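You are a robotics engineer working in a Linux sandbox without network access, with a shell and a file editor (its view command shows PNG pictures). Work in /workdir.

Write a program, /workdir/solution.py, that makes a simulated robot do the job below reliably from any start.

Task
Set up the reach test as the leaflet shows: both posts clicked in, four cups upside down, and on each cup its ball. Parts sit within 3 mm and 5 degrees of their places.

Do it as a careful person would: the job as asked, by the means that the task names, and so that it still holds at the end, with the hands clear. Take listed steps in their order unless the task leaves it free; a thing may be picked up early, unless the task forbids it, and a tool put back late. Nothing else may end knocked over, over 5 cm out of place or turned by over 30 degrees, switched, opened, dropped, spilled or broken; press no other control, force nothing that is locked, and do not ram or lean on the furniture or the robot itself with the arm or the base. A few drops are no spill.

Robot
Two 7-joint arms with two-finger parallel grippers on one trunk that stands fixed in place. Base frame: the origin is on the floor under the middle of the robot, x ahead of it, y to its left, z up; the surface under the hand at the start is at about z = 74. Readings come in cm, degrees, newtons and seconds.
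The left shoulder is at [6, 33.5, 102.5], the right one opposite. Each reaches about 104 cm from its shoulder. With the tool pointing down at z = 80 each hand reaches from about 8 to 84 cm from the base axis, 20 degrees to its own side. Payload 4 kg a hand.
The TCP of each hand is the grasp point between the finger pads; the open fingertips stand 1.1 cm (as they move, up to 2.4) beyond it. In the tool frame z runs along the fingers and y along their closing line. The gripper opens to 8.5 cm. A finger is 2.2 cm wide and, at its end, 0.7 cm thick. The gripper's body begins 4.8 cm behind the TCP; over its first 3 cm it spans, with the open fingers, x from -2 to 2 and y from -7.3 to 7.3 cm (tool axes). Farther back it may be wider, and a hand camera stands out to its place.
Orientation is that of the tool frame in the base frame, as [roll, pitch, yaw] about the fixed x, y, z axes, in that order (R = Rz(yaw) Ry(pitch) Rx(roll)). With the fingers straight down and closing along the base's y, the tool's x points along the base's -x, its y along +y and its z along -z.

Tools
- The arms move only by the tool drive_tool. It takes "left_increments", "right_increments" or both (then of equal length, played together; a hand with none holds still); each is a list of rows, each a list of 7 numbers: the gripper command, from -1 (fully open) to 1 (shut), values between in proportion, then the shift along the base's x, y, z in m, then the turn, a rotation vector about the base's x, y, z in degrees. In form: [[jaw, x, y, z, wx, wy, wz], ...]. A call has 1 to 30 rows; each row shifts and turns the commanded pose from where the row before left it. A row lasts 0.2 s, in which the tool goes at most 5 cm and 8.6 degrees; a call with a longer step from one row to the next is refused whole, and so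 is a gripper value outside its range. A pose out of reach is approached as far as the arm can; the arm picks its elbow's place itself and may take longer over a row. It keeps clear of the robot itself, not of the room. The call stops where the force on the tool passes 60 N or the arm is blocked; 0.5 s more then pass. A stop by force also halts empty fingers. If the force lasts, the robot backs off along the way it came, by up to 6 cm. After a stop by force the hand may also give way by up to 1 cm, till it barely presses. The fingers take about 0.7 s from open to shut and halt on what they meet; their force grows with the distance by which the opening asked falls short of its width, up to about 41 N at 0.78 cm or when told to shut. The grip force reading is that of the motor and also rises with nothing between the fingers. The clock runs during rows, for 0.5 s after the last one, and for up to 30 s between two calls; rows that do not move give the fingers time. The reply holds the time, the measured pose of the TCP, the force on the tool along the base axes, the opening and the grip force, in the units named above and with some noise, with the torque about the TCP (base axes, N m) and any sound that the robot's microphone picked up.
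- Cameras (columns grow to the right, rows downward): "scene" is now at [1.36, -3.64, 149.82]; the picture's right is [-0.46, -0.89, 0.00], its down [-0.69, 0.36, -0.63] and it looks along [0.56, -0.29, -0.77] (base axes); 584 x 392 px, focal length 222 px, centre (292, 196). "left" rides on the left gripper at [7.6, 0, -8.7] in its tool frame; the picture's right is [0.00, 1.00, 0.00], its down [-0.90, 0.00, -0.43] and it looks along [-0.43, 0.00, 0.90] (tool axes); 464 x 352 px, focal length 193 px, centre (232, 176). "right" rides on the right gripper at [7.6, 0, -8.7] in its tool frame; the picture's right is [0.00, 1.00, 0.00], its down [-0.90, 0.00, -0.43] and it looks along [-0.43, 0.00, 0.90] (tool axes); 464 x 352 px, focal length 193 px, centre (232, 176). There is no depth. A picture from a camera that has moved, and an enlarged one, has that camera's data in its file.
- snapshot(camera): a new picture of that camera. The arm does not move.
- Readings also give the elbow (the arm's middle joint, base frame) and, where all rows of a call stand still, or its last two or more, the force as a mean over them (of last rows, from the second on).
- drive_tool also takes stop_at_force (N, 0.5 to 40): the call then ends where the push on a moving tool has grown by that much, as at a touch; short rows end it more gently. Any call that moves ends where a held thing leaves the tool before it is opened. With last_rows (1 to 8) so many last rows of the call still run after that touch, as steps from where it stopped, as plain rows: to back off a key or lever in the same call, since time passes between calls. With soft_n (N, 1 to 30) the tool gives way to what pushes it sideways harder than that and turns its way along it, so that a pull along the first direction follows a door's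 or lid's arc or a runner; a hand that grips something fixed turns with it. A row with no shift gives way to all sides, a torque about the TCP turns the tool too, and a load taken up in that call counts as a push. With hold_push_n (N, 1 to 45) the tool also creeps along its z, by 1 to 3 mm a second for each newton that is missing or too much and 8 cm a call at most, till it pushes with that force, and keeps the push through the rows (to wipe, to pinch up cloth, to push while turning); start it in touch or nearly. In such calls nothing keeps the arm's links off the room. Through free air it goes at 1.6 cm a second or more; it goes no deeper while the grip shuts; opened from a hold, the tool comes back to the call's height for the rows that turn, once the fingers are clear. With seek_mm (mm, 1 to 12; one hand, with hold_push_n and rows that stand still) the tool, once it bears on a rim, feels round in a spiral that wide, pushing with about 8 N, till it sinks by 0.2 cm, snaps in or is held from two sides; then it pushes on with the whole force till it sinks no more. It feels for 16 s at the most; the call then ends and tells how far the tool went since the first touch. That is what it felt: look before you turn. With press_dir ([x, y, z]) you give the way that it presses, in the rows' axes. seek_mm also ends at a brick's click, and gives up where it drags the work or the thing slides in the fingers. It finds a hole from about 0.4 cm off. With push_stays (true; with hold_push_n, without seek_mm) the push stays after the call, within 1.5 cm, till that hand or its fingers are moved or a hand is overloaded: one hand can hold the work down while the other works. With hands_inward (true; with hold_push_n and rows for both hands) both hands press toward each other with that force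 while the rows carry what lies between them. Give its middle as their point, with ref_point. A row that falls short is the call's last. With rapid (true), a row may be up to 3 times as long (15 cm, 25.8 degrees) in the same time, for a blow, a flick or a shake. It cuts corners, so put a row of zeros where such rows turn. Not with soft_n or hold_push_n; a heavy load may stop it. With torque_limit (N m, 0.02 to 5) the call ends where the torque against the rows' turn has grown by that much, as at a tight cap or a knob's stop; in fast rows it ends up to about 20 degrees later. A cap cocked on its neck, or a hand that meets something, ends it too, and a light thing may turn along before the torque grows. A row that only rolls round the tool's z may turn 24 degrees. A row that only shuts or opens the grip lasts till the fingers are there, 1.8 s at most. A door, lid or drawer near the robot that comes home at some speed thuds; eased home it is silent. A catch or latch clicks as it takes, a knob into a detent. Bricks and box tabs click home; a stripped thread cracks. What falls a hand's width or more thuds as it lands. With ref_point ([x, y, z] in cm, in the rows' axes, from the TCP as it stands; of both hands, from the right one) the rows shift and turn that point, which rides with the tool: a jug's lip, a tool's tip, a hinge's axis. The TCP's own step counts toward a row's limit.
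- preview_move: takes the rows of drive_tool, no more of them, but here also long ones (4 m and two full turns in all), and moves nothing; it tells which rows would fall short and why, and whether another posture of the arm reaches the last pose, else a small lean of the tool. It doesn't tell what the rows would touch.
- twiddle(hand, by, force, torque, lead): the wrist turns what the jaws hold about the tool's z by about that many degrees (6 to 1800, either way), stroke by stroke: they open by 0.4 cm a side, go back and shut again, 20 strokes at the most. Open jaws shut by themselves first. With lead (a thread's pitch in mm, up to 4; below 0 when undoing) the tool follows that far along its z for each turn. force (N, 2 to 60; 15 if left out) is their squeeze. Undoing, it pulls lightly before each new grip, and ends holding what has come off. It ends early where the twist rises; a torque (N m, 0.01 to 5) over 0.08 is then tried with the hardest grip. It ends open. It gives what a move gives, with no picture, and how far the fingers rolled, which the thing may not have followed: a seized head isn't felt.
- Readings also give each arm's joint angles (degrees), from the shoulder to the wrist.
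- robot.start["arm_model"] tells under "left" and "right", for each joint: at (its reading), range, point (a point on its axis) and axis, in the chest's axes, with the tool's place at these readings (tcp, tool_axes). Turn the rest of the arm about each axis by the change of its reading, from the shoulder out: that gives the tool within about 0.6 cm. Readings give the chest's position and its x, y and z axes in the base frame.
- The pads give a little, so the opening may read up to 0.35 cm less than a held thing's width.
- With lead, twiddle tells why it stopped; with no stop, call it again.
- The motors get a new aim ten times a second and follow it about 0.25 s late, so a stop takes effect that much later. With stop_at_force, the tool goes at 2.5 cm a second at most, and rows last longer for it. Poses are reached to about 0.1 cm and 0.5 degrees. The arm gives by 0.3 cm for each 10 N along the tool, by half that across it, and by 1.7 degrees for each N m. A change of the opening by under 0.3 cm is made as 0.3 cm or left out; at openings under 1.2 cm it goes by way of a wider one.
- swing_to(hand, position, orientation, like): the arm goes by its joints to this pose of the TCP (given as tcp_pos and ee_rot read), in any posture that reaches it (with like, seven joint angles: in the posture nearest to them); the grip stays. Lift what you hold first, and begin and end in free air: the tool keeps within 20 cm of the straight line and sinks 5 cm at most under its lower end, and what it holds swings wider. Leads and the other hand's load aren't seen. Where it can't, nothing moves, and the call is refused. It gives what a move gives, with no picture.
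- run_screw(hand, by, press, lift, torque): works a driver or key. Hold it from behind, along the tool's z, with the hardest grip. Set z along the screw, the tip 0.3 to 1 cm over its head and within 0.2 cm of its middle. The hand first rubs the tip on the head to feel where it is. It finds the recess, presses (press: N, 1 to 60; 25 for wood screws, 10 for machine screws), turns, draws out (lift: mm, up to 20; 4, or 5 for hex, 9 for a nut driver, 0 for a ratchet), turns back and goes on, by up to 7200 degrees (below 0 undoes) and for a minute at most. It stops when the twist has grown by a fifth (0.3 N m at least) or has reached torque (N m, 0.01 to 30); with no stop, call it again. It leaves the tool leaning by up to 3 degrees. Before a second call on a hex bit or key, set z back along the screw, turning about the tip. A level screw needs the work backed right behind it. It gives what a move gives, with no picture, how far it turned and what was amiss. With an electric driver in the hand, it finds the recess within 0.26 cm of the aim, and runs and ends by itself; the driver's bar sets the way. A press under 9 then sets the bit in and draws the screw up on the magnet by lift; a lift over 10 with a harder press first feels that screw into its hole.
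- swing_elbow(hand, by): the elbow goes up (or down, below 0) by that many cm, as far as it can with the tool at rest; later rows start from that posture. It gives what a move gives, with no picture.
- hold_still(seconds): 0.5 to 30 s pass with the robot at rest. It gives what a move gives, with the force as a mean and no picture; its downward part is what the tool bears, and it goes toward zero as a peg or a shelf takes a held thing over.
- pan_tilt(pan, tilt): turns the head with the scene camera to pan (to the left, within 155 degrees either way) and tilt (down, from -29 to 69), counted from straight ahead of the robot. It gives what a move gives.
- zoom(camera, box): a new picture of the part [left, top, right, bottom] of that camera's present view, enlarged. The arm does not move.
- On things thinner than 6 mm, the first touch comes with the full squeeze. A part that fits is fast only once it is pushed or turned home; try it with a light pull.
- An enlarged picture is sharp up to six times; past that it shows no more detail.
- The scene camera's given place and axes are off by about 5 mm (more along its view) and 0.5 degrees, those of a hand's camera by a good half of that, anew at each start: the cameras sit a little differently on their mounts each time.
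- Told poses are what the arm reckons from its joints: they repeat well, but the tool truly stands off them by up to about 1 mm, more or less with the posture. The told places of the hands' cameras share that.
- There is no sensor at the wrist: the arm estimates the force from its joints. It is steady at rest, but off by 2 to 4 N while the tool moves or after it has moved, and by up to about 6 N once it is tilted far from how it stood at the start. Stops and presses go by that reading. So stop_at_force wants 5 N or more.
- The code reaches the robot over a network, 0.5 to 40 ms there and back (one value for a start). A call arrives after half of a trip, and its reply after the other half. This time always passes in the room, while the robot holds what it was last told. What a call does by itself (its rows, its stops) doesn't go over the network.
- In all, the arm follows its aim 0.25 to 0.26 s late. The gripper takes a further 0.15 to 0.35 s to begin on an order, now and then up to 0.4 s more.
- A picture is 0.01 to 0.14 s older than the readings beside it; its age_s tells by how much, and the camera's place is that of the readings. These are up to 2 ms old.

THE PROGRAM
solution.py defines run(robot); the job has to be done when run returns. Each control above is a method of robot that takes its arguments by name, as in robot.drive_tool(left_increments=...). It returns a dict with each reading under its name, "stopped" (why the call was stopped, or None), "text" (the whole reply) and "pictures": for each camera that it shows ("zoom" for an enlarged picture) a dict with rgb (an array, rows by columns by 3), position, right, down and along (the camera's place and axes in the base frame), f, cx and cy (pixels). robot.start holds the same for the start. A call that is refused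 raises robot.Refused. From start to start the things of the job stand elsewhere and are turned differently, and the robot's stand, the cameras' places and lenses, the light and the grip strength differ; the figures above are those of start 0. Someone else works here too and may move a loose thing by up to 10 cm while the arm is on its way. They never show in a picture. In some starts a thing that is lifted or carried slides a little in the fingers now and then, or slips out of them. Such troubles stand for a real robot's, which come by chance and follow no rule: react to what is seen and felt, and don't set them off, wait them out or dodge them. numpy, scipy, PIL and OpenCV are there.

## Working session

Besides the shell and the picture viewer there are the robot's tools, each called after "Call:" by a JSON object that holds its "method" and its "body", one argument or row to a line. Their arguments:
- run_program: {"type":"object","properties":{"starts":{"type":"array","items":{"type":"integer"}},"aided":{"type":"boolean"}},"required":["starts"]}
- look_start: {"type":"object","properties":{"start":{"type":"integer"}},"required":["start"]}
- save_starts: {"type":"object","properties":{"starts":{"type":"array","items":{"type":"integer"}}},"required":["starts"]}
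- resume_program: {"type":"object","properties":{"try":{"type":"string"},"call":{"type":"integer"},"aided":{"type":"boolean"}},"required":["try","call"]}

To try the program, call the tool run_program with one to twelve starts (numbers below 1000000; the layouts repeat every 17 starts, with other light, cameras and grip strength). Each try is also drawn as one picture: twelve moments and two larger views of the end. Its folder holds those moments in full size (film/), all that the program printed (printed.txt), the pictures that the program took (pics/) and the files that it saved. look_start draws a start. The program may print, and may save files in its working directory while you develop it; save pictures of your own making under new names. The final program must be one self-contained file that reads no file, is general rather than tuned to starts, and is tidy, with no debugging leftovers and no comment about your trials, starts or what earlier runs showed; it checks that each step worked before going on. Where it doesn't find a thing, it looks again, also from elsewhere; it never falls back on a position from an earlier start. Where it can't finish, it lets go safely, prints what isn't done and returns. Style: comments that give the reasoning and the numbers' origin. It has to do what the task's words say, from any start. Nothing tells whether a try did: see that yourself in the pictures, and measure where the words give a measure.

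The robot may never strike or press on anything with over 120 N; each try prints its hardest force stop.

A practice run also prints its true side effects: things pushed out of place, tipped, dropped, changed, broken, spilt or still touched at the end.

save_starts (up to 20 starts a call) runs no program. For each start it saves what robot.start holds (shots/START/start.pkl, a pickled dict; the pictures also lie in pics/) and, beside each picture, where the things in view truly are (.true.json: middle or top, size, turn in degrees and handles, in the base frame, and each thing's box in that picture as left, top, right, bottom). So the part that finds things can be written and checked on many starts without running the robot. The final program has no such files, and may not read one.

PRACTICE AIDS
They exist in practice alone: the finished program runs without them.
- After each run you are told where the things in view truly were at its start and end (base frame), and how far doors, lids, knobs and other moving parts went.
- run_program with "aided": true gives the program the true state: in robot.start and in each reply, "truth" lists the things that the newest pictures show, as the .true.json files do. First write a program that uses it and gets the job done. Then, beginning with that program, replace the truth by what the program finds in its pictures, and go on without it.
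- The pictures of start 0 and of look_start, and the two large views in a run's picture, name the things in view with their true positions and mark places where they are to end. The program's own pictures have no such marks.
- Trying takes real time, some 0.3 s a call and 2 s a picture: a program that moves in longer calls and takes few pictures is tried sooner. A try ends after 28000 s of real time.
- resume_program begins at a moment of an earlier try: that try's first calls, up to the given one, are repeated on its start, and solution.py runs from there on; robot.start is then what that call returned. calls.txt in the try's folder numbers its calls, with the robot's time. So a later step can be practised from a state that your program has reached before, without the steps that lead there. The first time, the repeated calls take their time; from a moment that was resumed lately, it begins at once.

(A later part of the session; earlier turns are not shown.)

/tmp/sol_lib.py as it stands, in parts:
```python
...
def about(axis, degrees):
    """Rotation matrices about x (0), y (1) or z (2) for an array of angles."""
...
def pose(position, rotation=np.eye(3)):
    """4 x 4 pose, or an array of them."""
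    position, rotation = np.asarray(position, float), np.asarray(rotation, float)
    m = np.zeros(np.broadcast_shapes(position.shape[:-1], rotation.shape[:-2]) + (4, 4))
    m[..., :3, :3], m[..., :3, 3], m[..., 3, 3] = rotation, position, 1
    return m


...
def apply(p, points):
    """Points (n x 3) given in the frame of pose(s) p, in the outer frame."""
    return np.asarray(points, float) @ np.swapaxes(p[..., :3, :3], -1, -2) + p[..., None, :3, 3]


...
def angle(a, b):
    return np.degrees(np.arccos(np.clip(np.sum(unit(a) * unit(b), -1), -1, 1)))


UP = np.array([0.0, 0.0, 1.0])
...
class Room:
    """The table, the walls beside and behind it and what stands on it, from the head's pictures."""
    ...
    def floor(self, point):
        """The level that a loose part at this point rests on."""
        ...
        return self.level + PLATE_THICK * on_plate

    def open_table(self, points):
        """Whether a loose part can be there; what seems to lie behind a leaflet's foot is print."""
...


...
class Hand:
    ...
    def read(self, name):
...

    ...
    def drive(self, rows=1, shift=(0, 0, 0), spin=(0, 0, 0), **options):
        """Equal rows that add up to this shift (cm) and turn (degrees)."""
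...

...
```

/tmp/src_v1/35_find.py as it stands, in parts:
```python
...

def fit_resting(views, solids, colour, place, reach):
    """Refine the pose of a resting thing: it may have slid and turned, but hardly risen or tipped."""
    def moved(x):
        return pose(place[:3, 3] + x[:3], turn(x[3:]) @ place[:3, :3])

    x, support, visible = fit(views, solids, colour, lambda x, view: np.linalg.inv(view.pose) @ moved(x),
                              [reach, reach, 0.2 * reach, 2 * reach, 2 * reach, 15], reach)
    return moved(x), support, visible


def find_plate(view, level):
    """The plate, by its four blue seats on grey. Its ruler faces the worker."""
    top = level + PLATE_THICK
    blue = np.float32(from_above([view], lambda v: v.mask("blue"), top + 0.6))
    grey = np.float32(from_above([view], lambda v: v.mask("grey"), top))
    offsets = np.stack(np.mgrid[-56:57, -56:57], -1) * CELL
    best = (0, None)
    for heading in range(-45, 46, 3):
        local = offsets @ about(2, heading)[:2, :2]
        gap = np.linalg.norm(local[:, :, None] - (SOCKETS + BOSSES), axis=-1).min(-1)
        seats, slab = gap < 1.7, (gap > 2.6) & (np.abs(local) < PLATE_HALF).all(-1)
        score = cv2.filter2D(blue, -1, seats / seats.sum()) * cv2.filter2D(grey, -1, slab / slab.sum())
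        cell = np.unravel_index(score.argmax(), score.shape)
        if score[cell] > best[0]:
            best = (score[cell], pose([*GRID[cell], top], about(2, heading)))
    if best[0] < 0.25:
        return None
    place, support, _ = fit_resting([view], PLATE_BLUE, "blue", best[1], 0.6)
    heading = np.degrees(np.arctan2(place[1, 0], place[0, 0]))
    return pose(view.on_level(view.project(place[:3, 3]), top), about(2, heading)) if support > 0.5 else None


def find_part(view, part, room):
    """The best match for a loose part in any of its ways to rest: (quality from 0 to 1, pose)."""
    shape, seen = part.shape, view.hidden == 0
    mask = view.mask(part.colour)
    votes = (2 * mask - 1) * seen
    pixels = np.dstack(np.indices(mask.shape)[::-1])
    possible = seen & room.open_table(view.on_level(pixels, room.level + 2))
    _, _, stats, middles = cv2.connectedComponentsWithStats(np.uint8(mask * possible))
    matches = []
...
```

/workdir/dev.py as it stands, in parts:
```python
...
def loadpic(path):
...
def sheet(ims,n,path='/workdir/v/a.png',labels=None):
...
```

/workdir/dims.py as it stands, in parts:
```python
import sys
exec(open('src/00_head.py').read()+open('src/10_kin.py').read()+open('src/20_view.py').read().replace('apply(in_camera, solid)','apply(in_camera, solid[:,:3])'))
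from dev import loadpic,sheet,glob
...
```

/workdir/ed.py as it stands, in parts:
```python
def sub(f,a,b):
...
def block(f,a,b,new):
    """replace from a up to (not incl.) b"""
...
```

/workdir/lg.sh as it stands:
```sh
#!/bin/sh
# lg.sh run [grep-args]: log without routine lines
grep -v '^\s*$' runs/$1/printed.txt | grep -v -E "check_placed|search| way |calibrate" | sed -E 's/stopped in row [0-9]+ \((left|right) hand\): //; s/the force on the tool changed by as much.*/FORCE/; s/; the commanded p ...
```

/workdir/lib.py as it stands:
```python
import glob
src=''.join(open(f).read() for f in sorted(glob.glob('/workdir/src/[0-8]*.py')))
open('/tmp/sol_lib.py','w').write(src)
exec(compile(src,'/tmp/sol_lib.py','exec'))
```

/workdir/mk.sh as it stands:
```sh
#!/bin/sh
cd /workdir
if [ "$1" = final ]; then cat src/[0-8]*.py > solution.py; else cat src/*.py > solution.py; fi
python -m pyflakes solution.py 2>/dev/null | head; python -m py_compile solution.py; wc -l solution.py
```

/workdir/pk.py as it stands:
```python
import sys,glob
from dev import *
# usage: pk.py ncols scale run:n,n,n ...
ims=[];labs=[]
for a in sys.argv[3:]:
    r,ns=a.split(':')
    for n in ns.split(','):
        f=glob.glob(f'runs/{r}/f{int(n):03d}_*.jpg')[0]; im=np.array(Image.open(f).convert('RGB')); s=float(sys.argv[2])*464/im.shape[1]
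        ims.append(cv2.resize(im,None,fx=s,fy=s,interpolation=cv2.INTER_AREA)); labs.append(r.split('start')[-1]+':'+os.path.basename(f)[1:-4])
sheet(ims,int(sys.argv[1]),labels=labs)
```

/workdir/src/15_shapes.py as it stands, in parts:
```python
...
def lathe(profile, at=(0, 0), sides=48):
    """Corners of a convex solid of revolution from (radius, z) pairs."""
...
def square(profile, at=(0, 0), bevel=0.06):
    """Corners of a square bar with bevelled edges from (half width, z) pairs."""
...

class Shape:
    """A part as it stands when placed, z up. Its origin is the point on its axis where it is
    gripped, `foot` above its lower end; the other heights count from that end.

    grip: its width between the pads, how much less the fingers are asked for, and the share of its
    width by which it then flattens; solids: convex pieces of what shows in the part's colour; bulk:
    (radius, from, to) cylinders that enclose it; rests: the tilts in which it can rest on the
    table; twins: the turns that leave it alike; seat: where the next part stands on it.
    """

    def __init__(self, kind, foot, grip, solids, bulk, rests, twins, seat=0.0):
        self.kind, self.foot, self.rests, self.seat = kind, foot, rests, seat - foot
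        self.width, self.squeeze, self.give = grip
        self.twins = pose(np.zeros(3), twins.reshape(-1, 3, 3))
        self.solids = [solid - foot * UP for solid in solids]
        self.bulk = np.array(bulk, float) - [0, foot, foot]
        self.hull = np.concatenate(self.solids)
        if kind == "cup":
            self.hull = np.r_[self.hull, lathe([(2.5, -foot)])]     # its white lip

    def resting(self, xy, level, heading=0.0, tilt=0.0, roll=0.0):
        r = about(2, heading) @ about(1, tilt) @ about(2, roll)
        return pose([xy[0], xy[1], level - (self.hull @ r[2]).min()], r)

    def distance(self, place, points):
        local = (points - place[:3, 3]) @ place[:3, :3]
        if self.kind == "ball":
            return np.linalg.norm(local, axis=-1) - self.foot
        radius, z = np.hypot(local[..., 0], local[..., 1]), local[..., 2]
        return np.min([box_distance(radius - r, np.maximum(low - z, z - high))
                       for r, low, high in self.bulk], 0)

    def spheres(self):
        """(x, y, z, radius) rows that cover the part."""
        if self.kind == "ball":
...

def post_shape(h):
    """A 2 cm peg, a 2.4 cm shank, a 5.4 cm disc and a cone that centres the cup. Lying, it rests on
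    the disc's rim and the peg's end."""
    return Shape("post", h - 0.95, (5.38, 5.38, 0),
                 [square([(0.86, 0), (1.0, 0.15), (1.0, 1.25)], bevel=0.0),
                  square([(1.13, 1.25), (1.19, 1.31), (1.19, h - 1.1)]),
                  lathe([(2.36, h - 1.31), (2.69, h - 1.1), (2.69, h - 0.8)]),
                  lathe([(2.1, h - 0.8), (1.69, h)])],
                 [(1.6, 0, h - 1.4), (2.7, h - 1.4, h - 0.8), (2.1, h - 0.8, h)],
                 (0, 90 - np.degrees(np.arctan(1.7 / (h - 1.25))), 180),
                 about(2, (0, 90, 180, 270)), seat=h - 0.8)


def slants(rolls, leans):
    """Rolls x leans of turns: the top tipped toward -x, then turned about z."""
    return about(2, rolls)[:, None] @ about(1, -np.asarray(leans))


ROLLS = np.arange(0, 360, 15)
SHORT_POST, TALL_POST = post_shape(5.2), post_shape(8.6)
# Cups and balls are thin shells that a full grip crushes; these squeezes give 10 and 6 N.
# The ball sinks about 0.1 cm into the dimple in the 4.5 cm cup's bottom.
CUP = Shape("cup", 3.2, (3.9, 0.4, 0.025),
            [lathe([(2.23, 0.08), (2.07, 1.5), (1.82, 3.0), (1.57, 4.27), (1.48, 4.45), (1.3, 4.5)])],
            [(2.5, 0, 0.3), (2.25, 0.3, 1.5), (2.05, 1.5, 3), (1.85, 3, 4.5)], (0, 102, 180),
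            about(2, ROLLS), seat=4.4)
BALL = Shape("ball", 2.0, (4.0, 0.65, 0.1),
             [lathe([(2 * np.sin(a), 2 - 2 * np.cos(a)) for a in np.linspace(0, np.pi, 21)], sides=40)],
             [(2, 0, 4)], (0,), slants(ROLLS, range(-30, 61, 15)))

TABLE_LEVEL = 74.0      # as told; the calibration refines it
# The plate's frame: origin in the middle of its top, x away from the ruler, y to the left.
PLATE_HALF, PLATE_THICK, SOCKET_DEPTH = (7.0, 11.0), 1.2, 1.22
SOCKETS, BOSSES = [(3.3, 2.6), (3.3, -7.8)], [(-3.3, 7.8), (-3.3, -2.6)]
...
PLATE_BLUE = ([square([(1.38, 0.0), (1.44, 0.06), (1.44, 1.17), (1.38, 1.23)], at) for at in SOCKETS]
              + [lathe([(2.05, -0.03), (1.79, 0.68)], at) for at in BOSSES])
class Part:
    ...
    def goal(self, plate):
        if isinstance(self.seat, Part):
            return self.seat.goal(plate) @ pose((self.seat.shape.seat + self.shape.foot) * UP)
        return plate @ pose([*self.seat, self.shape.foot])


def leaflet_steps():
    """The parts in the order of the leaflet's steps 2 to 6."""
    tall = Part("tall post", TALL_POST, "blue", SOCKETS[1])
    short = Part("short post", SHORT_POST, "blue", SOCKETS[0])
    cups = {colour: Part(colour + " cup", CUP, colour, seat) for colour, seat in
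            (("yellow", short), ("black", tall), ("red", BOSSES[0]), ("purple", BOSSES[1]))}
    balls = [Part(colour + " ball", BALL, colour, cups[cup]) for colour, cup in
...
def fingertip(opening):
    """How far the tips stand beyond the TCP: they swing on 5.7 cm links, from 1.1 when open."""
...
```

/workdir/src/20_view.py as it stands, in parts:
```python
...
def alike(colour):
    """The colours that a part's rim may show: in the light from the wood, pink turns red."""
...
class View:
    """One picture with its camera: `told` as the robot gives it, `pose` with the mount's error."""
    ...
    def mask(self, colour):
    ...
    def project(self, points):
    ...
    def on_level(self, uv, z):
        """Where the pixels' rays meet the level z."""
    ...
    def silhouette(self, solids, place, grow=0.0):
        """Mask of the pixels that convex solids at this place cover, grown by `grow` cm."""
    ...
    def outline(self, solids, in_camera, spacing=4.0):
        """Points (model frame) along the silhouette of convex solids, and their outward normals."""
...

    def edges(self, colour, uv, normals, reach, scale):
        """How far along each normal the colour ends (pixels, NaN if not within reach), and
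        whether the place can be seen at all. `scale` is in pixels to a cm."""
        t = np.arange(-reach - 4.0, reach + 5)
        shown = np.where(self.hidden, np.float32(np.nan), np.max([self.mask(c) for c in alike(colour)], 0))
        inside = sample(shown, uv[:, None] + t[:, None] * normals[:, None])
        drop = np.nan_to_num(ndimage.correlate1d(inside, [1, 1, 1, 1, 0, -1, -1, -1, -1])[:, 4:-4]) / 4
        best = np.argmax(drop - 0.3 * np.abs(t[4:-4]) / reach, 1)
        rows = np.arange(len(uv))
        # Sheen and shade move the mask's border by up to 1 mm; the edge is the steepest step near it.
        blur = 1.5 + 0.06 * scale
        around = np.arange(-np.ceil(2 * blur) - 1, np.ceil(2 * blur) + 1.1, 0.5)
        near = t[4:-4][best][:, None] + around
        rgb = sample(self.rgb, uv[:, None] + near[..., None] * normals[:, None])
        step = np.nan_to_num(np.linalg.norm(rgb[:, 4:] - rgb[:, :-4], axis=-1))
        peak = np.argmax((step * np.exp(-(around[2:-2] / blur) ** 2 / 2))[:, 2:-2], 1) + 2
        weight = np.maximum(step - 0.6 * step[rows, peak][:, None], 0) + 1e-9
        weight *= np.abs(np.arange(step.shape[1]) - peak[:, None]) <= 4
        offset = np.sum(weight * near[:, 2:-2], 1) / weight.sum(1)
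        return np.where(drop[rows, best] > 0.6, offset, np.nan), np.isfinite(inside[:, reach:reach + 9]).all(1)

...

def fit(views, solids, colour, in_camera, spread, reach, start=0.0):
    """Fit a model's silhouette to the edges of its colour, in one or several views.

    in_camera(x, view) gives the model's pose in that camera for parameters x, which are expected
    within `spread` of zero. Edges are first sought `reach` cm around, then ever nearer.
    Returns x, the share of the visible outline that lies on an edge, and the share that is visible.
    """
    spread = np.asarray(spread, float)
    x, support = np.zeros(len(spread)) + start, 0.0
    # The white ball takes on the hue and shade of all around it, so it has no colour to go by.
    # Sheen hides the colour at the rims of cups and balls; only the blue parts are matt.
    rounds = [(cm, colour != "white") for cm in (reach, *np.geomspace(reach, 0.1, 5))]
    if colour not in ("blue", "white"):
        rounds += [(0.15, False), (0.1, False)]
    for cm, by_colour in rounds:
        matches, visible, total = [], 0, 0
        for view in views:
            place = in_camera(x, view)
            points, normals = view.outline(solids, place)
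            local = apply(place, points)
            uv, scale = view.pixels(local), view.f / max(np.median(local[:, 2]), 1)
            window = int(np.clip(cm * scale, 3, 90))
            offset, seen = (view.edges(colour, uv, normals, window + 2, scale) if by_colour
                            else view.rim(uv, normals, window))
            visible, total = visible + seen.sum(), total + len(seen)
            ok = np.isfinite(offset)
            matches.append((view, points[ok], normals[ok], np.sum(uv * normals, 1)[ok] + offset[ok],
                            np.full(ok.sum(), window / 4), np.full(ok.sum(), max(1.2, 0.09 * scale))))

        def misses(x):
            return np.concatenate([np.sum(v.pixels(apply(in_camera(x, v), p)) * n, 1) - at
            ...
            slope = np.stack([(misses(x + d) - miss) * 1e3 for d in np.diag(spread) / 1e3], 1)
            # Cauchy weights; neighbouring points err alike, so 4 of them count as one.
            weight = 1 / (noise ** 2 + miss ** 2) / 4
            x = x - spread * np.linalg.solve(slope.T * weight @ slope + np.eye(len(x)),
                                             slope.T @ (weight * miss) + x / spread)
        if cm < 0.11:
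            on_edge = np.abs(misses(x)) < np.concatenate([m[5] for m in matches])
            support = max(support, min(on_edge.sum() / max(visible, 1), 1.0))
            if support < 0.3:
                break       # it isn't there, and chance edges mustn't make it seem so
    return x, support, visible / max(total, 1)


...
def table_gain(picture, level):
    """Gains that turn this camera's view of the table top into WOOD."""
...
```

View /workdir/v/a.png

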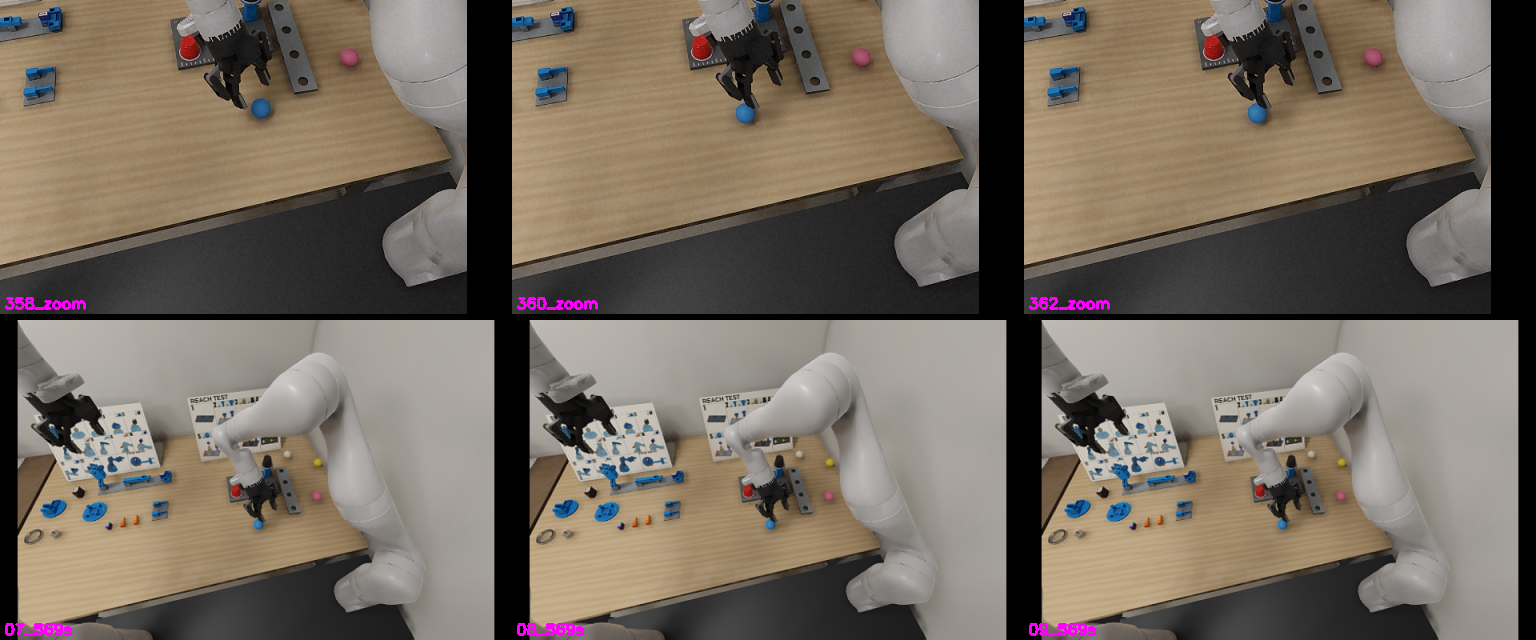

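```bash
cd /workdir && cat > resume.txt <<'E'
023_start2/state300.pkl
h=job.hands[1]; R=job.link.robot
for a in (3.35,3.2,3.1,3.0,2.9,2.8,2.7,2.6,2.5,2.3):
    h.asked=a; r=h.drive(); f0=h.read('grip_force'); r2=h.drive(5)
    hd=[l for l in (r['text']+r2['text']).split('\n') if 'heard' in l]
    print(a, h.opening, f0, h.read('grip_force'), hd)
    h.asked=5.5; h.drive()
    if hd: break
h.drive(3,(0,0,6))
E
./mk.sh
```

```text
1510 solution.py
```

Call:
{"method": "resume_program", "body": {
  "try": "023_start2",
  "call": 306
}}

```text
start 2: the program ran to its end; ended at 589 s after 28 calls; force stops 0; side effects: wt ball near broken; picture: runs/033_start2/film.png
truly, at the start (base frame, cm): target cup middle [36.9, -0.8, 76.2], turned 86.0 degrees; target ball middle [70.0, -32.4, 76.0], turned 178.0 degrees; target cup middle [64.3, 15.1, 76.2], turned 108.0 degrees; target ball middle [50.1, -41.0, 76.0], turned 65.0 degrees; target cup middle [59.5, 4.8, 76.2], turned 94.0 degrees; target ball middle [61.5, -45.3, 76.0], turned -167.0 degrees; target cup middle [52.3, 10.9, 76.2], turned 88.0 degrees; target ball middle [43.1, -37.2, 76.0], turned -76.0 degrees; short post middle [69.3, -0.7, 76.6], turned -74.0 degrees; tall post middle [40.4, -11.7, 75.9], turned -29.0 degrees; ball holder middle [50.6, -26.2, 74.5], turned -93.0 degrees; gripper finger middle [49.1, 29.0, 75.8], turned -90.0 degrees; gripper finger middle [53.9, 29.0, 75.8], turned -90.0 degrees; finger stand middle [51.5, 29.5, 74.7], turned -90.0 degrees; joint pin middle [48.9, 38.5, 74.8], turned -90.0 degrees; joint pin middle [48.9, 43.5, 74.8], turned -90.0 degrees
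truly, at the end (base frame, cm): 
3.35 3.55 5.6 5.5 []
3.2 3.48 8.7 8.7 []
3.1 3.43 11.2 10.7 []
3.0 3.36 15.9 15.5 []
2.9 3.36 19.3 19.6 []
2.8 3.29 22.9 23.5 []
2.7 3.24 24.5 23.7 []
2.6 3.19 24.8 24.9 []
[325 585s]     drive_tool right z 77.08 F [-2.6, 1.9, -0.5] stopped: None ['heard: crack']
2.5 3.07 28.1 24.7 ['heard: cracktime_s: 586.3']
[328 589s] placed 6
```

```bash
cd /workdir && sh lg.sh 025_start12 | grep -A9 -m1 "best_picking short"; n=$(grep -m1 "pick blue.*vis=0.00" runs/025_start12/printed.txt | sed -E 's/.*fit#([0-9]+).*/\1/'); python pk.py 3 1 025_start12:$((n-1)),$n,1 >/dev/null; python - <<'E'
from dev import *
a=np.array(Image.open('v/a.png'))[:352,:928]
fs=sorted(glob.glob('runs/025_start12/pics/*_zoom.png'))
ps=[(f,json.load(open(f[:-3]+'json'))) for f in fs]
ps=[(f,j) for f,j in ps if j['position'][2]>140 and j['f']<700]
b=loadpic(ps[-1][0])['rgb'][:352]
Image.fromarray(np.hstack([a,b])).save('v/a.png')
E
```

```text
[121 257s] best_picking short post at [ 76.71 -25.92 78.24] tilt 0 seated=True cost inf (0.1)
[121 257s] best_picking short post at [ 76.71 -25.92 78.24] tilt 0 seated=False cost 4.0 right [ 76.46 -25.81 79.25] roll -23 lean 15 sw 0 (0.1)
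[124 262s] fit#15 approach blue x=[-0.08 -0.03 -0.01 -0.08 0. -0.05] sup=1.00 vis=0.69
[124 262s] fit#16 approach blue x=[-0.08 -0.03 -0.01 -0.08 0. -0.13] sup=1.00 vis=0.70
[124 262s] fit#17 approach blue x=[-0.08 -0.03 -0.01 -0.08 0. -0.05] sup=1.00 vis=0.69
[128 266s] fit#18 pick blue x=[0. 0. 0. 0. 0. 0.] sup=0.00 vis=0.00
Short post: it isn't between the fingers.
[133 273s] best_picking short post at [ 76.63 -25.95 78.23] tilt 0 seated=True cost inf (0.1)
[133 273s] best_picking short post at [ 76.63 -25.95 78.23] tilt 0 seated=False cost 3.9 right [ 76.38 -25.84 79.24] roll -23 lean 15 sw 0 (0.1)
[136 278s] fit#20 approach blue x=[ 0.02 -0.01 -0.03 0.04 -0.02 0.63] sup=1.00 vis=0.69
```

View /workdir/v/a.png

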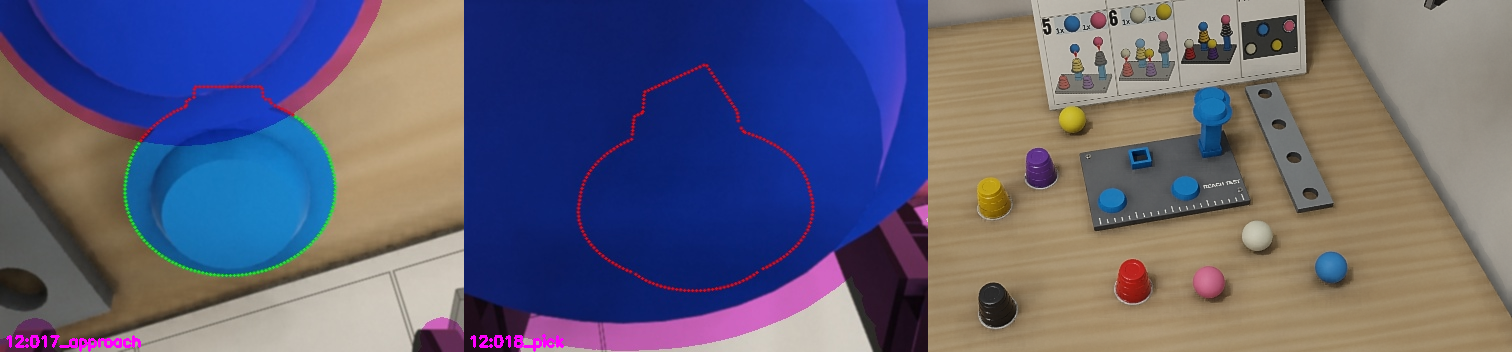

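```bash
cd /workdir && cp -r src /tmp/src_v2 && python - <<'E'
from dev import *
from lib import *
ims=[]
for s,n,(u,v),r in (('7','452',(173,334),14),('9','273',(118,153),10),('10','218',(73,148),8)):
    p=loadpic(f'runs/025_start{s}/pics/{n}_zoom.png'); g=table_gain(loadpic(f'runs/025_start{s}/pics/000_scene.png'),74)
    V=View(p,g); yy,xx=np.indices(V.hidden.shape); m=np.hypot(xx-u,yy-v)<r
    h=V._hsv[m]; print(s,[np.percentile(h[:,k],[5,25,50,75,95]).round(2).tolist() for k in range(3)])
    ims.append(cv2.resize(p['rgb'][v-30:v+35,u-35:u+35],None,fx=5,fy=5,interpolation=cv2.INTER_CUBIC))
sheet(ims,3)
E
for s in 7 9 10 11; do ls runs/025_start$s/pics/*_{left,right}.png | wc -l; done
```

```text
7 [[26.27, 37.03, 43.49, 51.46, 70.54], [0.02, 0.03, 0.04, 0.06, 0.08], [0.28, 0.34, 0.39, 0.44, 0.55]]
9 [[36.12, 39.18, 41.75, 45.31, 54.66], [0.03, 0.04, 0.05, 0.07, 0.09], [0.25, 0.3, 0.33, 0.39, 0.71]]
10 [[31.93, 35.78, 38.01, 40.48, 45.36], [0.04, 0.07, 0.1, 0.12, 0.15], [0.11, 0.15, 0.22, 0.34, 0.48]]
58
18
12
3
```

View /workdir/v/a.png

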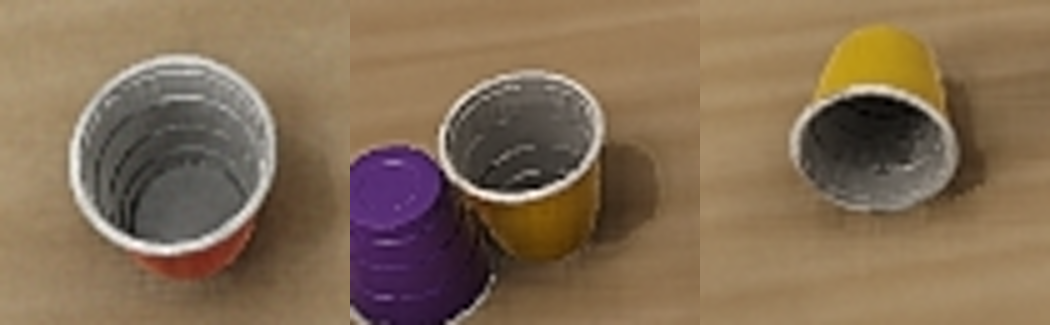

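```bash
cd /workdir && python - <<'E'
from ed import *
# ---------------- shapes
block('15_shapes.py','class Shape:','    def resting(','''class Shape:
    """A part as it stands when placed, z up. Its origin is the point on its axis where it is
    gripped, `foot` above its lower end; the heights that are given count from that end.

    solids: convex pieces of what shows in the part's colour; bulk: (radius, from, to) cylinders that
    enclose it; twins: the turns that leave it alike; rests: the tilts in which it can rest on the
    table; seat: where the next part stands on it; waist: where it is gripped when its top is down;
    width: the most that it measures between the pads; depth: how far the fingertips reach past its
    axis; squeeze: how much less than its width the fingers are asked for (None: shut); give: the
    share by which it then flattens.
    """

    def __init__(self, kind, solids, bulk, twins, rests, foot, seat, waist, width, depth, squeeze=None, give=0.0):
        self.kind, self.rests, self.foot, self.seat, self.waist = kind, rests, foot, seat - foot, waist - foot
        self.width, self.depth, self.squeeze, self.give = width, depth, squeeze, give
        self.twins = pose(np.zeros(3), twins.reshape(-1, 3, 3))
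        self.solids = [solid - foot * UP for solid in solids]
        self.bulk = np.array(bulk, float) - [0, foot, foot]
        self.lip = [lathe([(2.42, 0), (2.5, 0.08), (2.42, 0.16)]) - foot * UP] if kind == "cup" else []
        self.hull = np.concatenate(self.solids + self.lip)

    def span(self, in_hand):
        """Its width between the 2.2 cm wide pads, when it lies so in the tool frame."""
        x, y, z = apply(in_hand, self.hull).T
        return np.ptp(y[(np.abs(x) < 1.1) & (z < fingertip(self.width))])

''')
block('15_shapes.py','def post_shape(h):','def slants','''def post_shape(h):
    """A 2 cm peg, a 2.4 cm shank, a 5.4 cm disc and a cone that centres the cup. Lying, it rests on
    the disc's rim and the peg's end."""
    return Shape("post",
                 [square([(0.86, 0), (1.0, 0.15), (1.0, 1.25)], bevel=0.0),
                  square([(1.13, 1.25), (1.19, 1.31), (1.19, h - 1.1)]),
                  lathe([(2.36, h - 1.31), (2.69, h - 1.1), (2.69, h - 0.8)]),
                  lathe([(2.1, h - 0.8), (1.69, h)])],
                 [(1.6, 0, h - 1.4), (2.7, h - 1.4, h - 0.8), (2.1, h - 0.8, h)], about(2, (0, 90, 180, 270)),
                 rests=(0, 90 - np.degrees(np.arctan(1.7 / (h - 1.25))), 180),
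                 foot=h - 0.95, seat=h - 0.8, waist=h / 2 - 0.9, width=5.38, depth=1.5)


''')
block('15_shapes.py','# Cups and balls are thin','TABLE_LEVEL','''# The ball sinks about 0.1 cm into the dimple in the 4.5 cm cup's bottom.
CUP = Shape("cup",
            [lathe([(np.interp(z, (0.1, 1.5, 3, 4.27, 4.42, 4.5), (2.23, 2.07, 1.82, 1.57, 1.5, 1.3)), z)
                    for z in np.arange(0.1, 4.55, 0.1)])],
            [(2.5, 0, 0.3), (2.25, 0.3, 1.5), (2.05, 1.5, 3), (1.85, 3, 4.5)], about(2, ROLLS),
            rests=(0, 102, 180), foot=3.2, seat=4.4, waist=2.5, width=4.2, depth=1.0, squeeze=0.38, give=0.05)
BALL = Shape("ball",
             [lathe([(2 * np.sin(a), 2 - 2 * np.cos(a)) for a in np.linspace(0, np.pi, 21)], sides=40)],
             [(2, 0, 4)], slants(ROLLS, range(-30, 61, 15)),
             rests=(0,), foot=2.0, seat=4.0, waist=2.0, width=4.0, depth=1.15, squeeze=0.65, give=0.13)

''')
sub('15_shapes.py','''        return plate @ pose([*self.seat, self.shape.foot])
''','''        return plate @ pose([*self.seat, self.shape.foot])

    def look(self, place, view):
        """Its solids and their colours from this view: a cup's lip and inside are pale."""
        shape, colours = self.shape, alike(self.colour)
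        if shape.lip and (view.pose[:3, 3] - place[:3, 3]) @ place[:3, 2] < -shape.foot:
            return shape.solids + shape.lip, colours + ("pale",)
        return shape.solids, colours
''')
# ---------------- view
sub('20_view.py','''    "grey":''','''    "pale": [((-45, 315), (0, 0.19), (0, 9))],
    "grey":''')
sub('20_view.py','def edges(self, colour, uv','def edges(self, colours, uv')
sub('20_view.py','How far along each normal the colour ends (pixels','How far along each normal the colours end (pixels')
sub('20_view.py','for c in alike(colour)], 0))','for c in colours], 0))')
sub('20_view.py','def fit(views, solids, colour, in_camera','def fit(views, solids, colours, in_camera')
sub('20_view.py','to the edges of its colour, in one','to the edges of its colours, in one')
sub('20_view.py','''(cm, colour != "white") for cm''','''(cm, colours != ("white",)) for cm''')
sub('20_view.py','''    if colour not in ("blue", "white"):
        rounds += [(0.15, False), (0.1, False)]''','''    if colours[0] not in ("blue", "white"):
        rounds += [(0.3, False)] * ("pale" in colours) + [(0.15, False), (0.1, False)]''')
sub('20_view.py','view.edges(colour, uv','view.edges(colours, uv')
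sub('20_view.py','''            if support < 0.3:
                break       # it isn't there, and chance edges mustn't make it seem so''','''            if support < 0.3 and "pale" not in colours:     # the plate is pale too
                break       # it isn't there, and chance edges mustn't make it seem so''')
# ---------------- find
sub('35_find.py','def fit_resting(views, solids, colour, place, reach):','def fit_resting(view, solids, colours, place, reach):')
sub('35_find.py','fit(views, solids, colour, lambda','fit([view], solids, colours, lambda')
sub('35_find.py','fit_resting([view], PLATE_BLUE, "blue", best','fit_resting(view, PLATE_BLUE, ("blue",), best')
block('35_find.py','def find_part(',None,'''def slide(view, part, place, box):
    """Slide the part's silhouette, its origin within a box (left, top, width, height), to where it
    has the part's colours inside and others in a ring around: (score up to 1, pose)."""
    solids, colours = part.look(place, view)
    inside = view.silhouette(solids, place)
    ring = view.silhouette(solids, place, 0.5) - inside
    mouth = view.silhouette(solids[len(part.shape.solids):], place)
    wall = inside - mouth
    if not (wall.any() and ring.any()):
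        return 0.0, place
    x, y, w, h = cv2.boundingRect(ring)
    origin = view.project(place[:3, 3]) - [x, y]
    cut = np.float32([[1, 0, int(origin[0]) - box[0]], [0, 1, int(origin[1]) - box[1]]])
    share = min(mouth.sum() / inside.sum(), 0.6)
    scores = 0
    for colour, area, weight in ((part.colour, wall, 1 - share), ("pale", mouth, share), (part.colour, ring, -1)):
        if weight:
            votes = cv2.warpAffine((2 * view.mask(colour) - 1) * (view.hidden == 0), cut, (box[2] + w, box[3] + h))
            scores += weight / 2 / area.sum() * cv2.matchTemplate(votes, np.float32(area[y:y + h, x:x + w]), cv2.TM_CCORR)
    _, score, _, at = cv2.minMaxLoc(scores)
    return score, pose(view.on_level(np.add(at, box[:2]) + origin % 1, place[2, 3]), place[:3, :3])


def find_part(view, part, room):
    """The best match for a loose part in any of its ways to rest: (quality from 0 to 1, pose)."""
    shape = part.shape
    pixels = np.dstack(np.indices(view.hidden.shape)[::-1])
    possible = (view.hidden == 0) & room.open_table(view.on_level(pixels, room.level + 2))
    _, _, stats, middles = cv2.connectedComponentsWithStats(np.uint8(view.mask(part.colour) * possible))
    matches = []
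    for stat, middle in zip(stats[1:], middles[1:]):
        spot = view.on_level(middle, room.level + 2)
        scale = view.f / np.linalg.norm(spot - view.pose[:3, 3])
        # Seen into its mouth, a cup shows only a sliver of its colour, up to 2 cm off its middle.
        least, margin = (0.5, int(2 * scale)) if shape is CUP else (3, 0)
        if stat[cv2.CC_STAT_AREA] < least * scale ** 2:
            continue
        box = stat[:4] + margin * np.array([-1, -1, 2, 2])
        for tilt in shape.rests:
            lying = 0 < tilt < 180
            for heading in range(0, 360, 15) if lying else (0, 30, 60) if shape.kind == "post" else (0,):
                matches.append(slide(view, part, shape.resting(spot, room.floor(spot), heading, tilt), box))
    results = [(0.0, None)]
    for score, place in sorted(matches, key=lambda match: -match[0])[:6]:
        place, support, visible = fit_resting(view, *part.look(place, view), place, 0.6)
        if score + support > 1 and visible > 0.35 and room.open_table(place[:3, 3]):
            results.append(((score + support) / 2, place))
    return max(results, key=lambda result: result[0])
''')
E
cat > t_find.py <<'E'
import sys,time
from dev import *
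from lib import *
def overlay(V,part,place,r=45):
    im=np.uint8(np.clip(V.rgb*255,0,255)); pl=np.linalg.inv(V.pose)@place
    s=5*V.f/pl[2,3]; c=V.pixels(pl[:3,3]); k=110/s
    M=np.float32([[k,0,110-k*c[0]],[0,k,110-k*c[1]]]); im=cv2.warpAffine(im,M,(220,220),flags=cv2.INTER_CUBIC)
    p,n=V.outline(part.look(place,V)[0],pl)
    for u,v in V.pixels(apply(pl,p))@M[:,:2].T+M[:,2]: cv2.circle(im,(int(u),int(v)),1,(0,255,0),-1)
    return im
if __name__=='__main__':
  ims=[];labs=[]
  for s,n,name in (('7','452','red cup'),('8','140','yellow cup'),('9','273','yellow cup'),('10','218','yellow cup')):
    run=f'runs/025_start{s}'; st=pickle.load(open(sorted(glob.glob(run+'/state*.pkl'),key=lambda f:int(f.split('state')[1][:-4]))[-1],'rb'))
    g=table_gain(st['start']['pictures']['scene'],74); V=View(loadpic(f'{run}/pics/{n}_zoom.png'),g,st['mounts'][0])
    W=View(loadpic(sorted(glob.glob(f'{run}/pics/*_scene.png'))[-1]),g,st['mounts'][0])
    room=Room([V,W],st['level'],st['plate']); parts=leaflet_steps()
    for p,(a,b) in zip(parts,st['parts']): p.pose,p.placed=a,b
    P=next(p for p in parts if p.name==name)
    views=[V]+[View(loadpic(f),table_gain(st['start']['pictures'][f.split('_')[-1][:-4]],74),st['mounts'][1+('right' in f)]) for f in sorted(glob.glob(f'{run}/pics/[1-9]*_[lr][ei]*.png'))[:6]]
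    for v in views:
        for p in parts:
            if p is not P and p.pose is not None: v.hidden|=v.silhouette(p.shape.solids,p.pose,0.15)
        t=time.time(); q,pl=find_part(v,P,room)
        if pl is None: print(s,'none',f'{time.time()-t:.1f}s'); continue
        print(s,f'{q:.2f}',pl[:3,3].round(2),f'tilt {angle(pl[:3,2],UP):.0f} head {np.degrees(np.arctan2(pl[1,2],pl[0,2])):.0f} {time.time()-t:.1f}s')
        ims.append(overlay(v,P,pl)); labs.append(f'{s} {q:.2f}')
  sheet(ims,7,labels=labs)
E
python t_find.py
```

```text
7 0.77 [31.45  1.39 75.35] tilt 180 head 45 0.2s
7 none 0.0s
7 none 0.0s
7 none 0.0s
7 none 0.0s
7 none 0.0s
7 0.88 [31.47  1.63 75.36] tilt 180 head -42 0.2s
8 0.95 [70.87 -3.19 75.85] tilt 102 head 139 0.1s
9 0.80 [61.17  5.81 75.36] tilt 180 head 43 0.2s
9 0.60 [61.28  5.71 75.36] tilt 180 head 129 0.2s
9 0.66 [61.27  5.99 75.36] tilt 180 head 113 0.2s
9 0.75 [61.44  5.9  75.36] tilt 180 head 9 0.2s
9 0.83 [61.03  5.91 75.35] tilt 180 head -12 0.1s
9 0.64 [61.26  5.69 75.36] tilt 180 head -51 0.2s
9 0.74 [60.9   5.95 75.35] tilt 180 head 65 0.1s
10 0.78 [67.88 13.09 75.98] tilt 102 head -0 0.2s
10 0.84 [67.83 12.83 75.96] tilt 102 head -6 0.2s
10 0.83 [67.82 12.83 75.95] tilt 102 head -5 0.2s
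10 0.83 [67.82 12.82 75.95] tilt 102 head -6 0.1s
10 0.74 [67.58 12.98 76.  ] tilt 102 head 5 0.2s
10 none 0.0s
10 0.72 [67.92 13.37 75.96] tilt 102 head -7 0.1s
```

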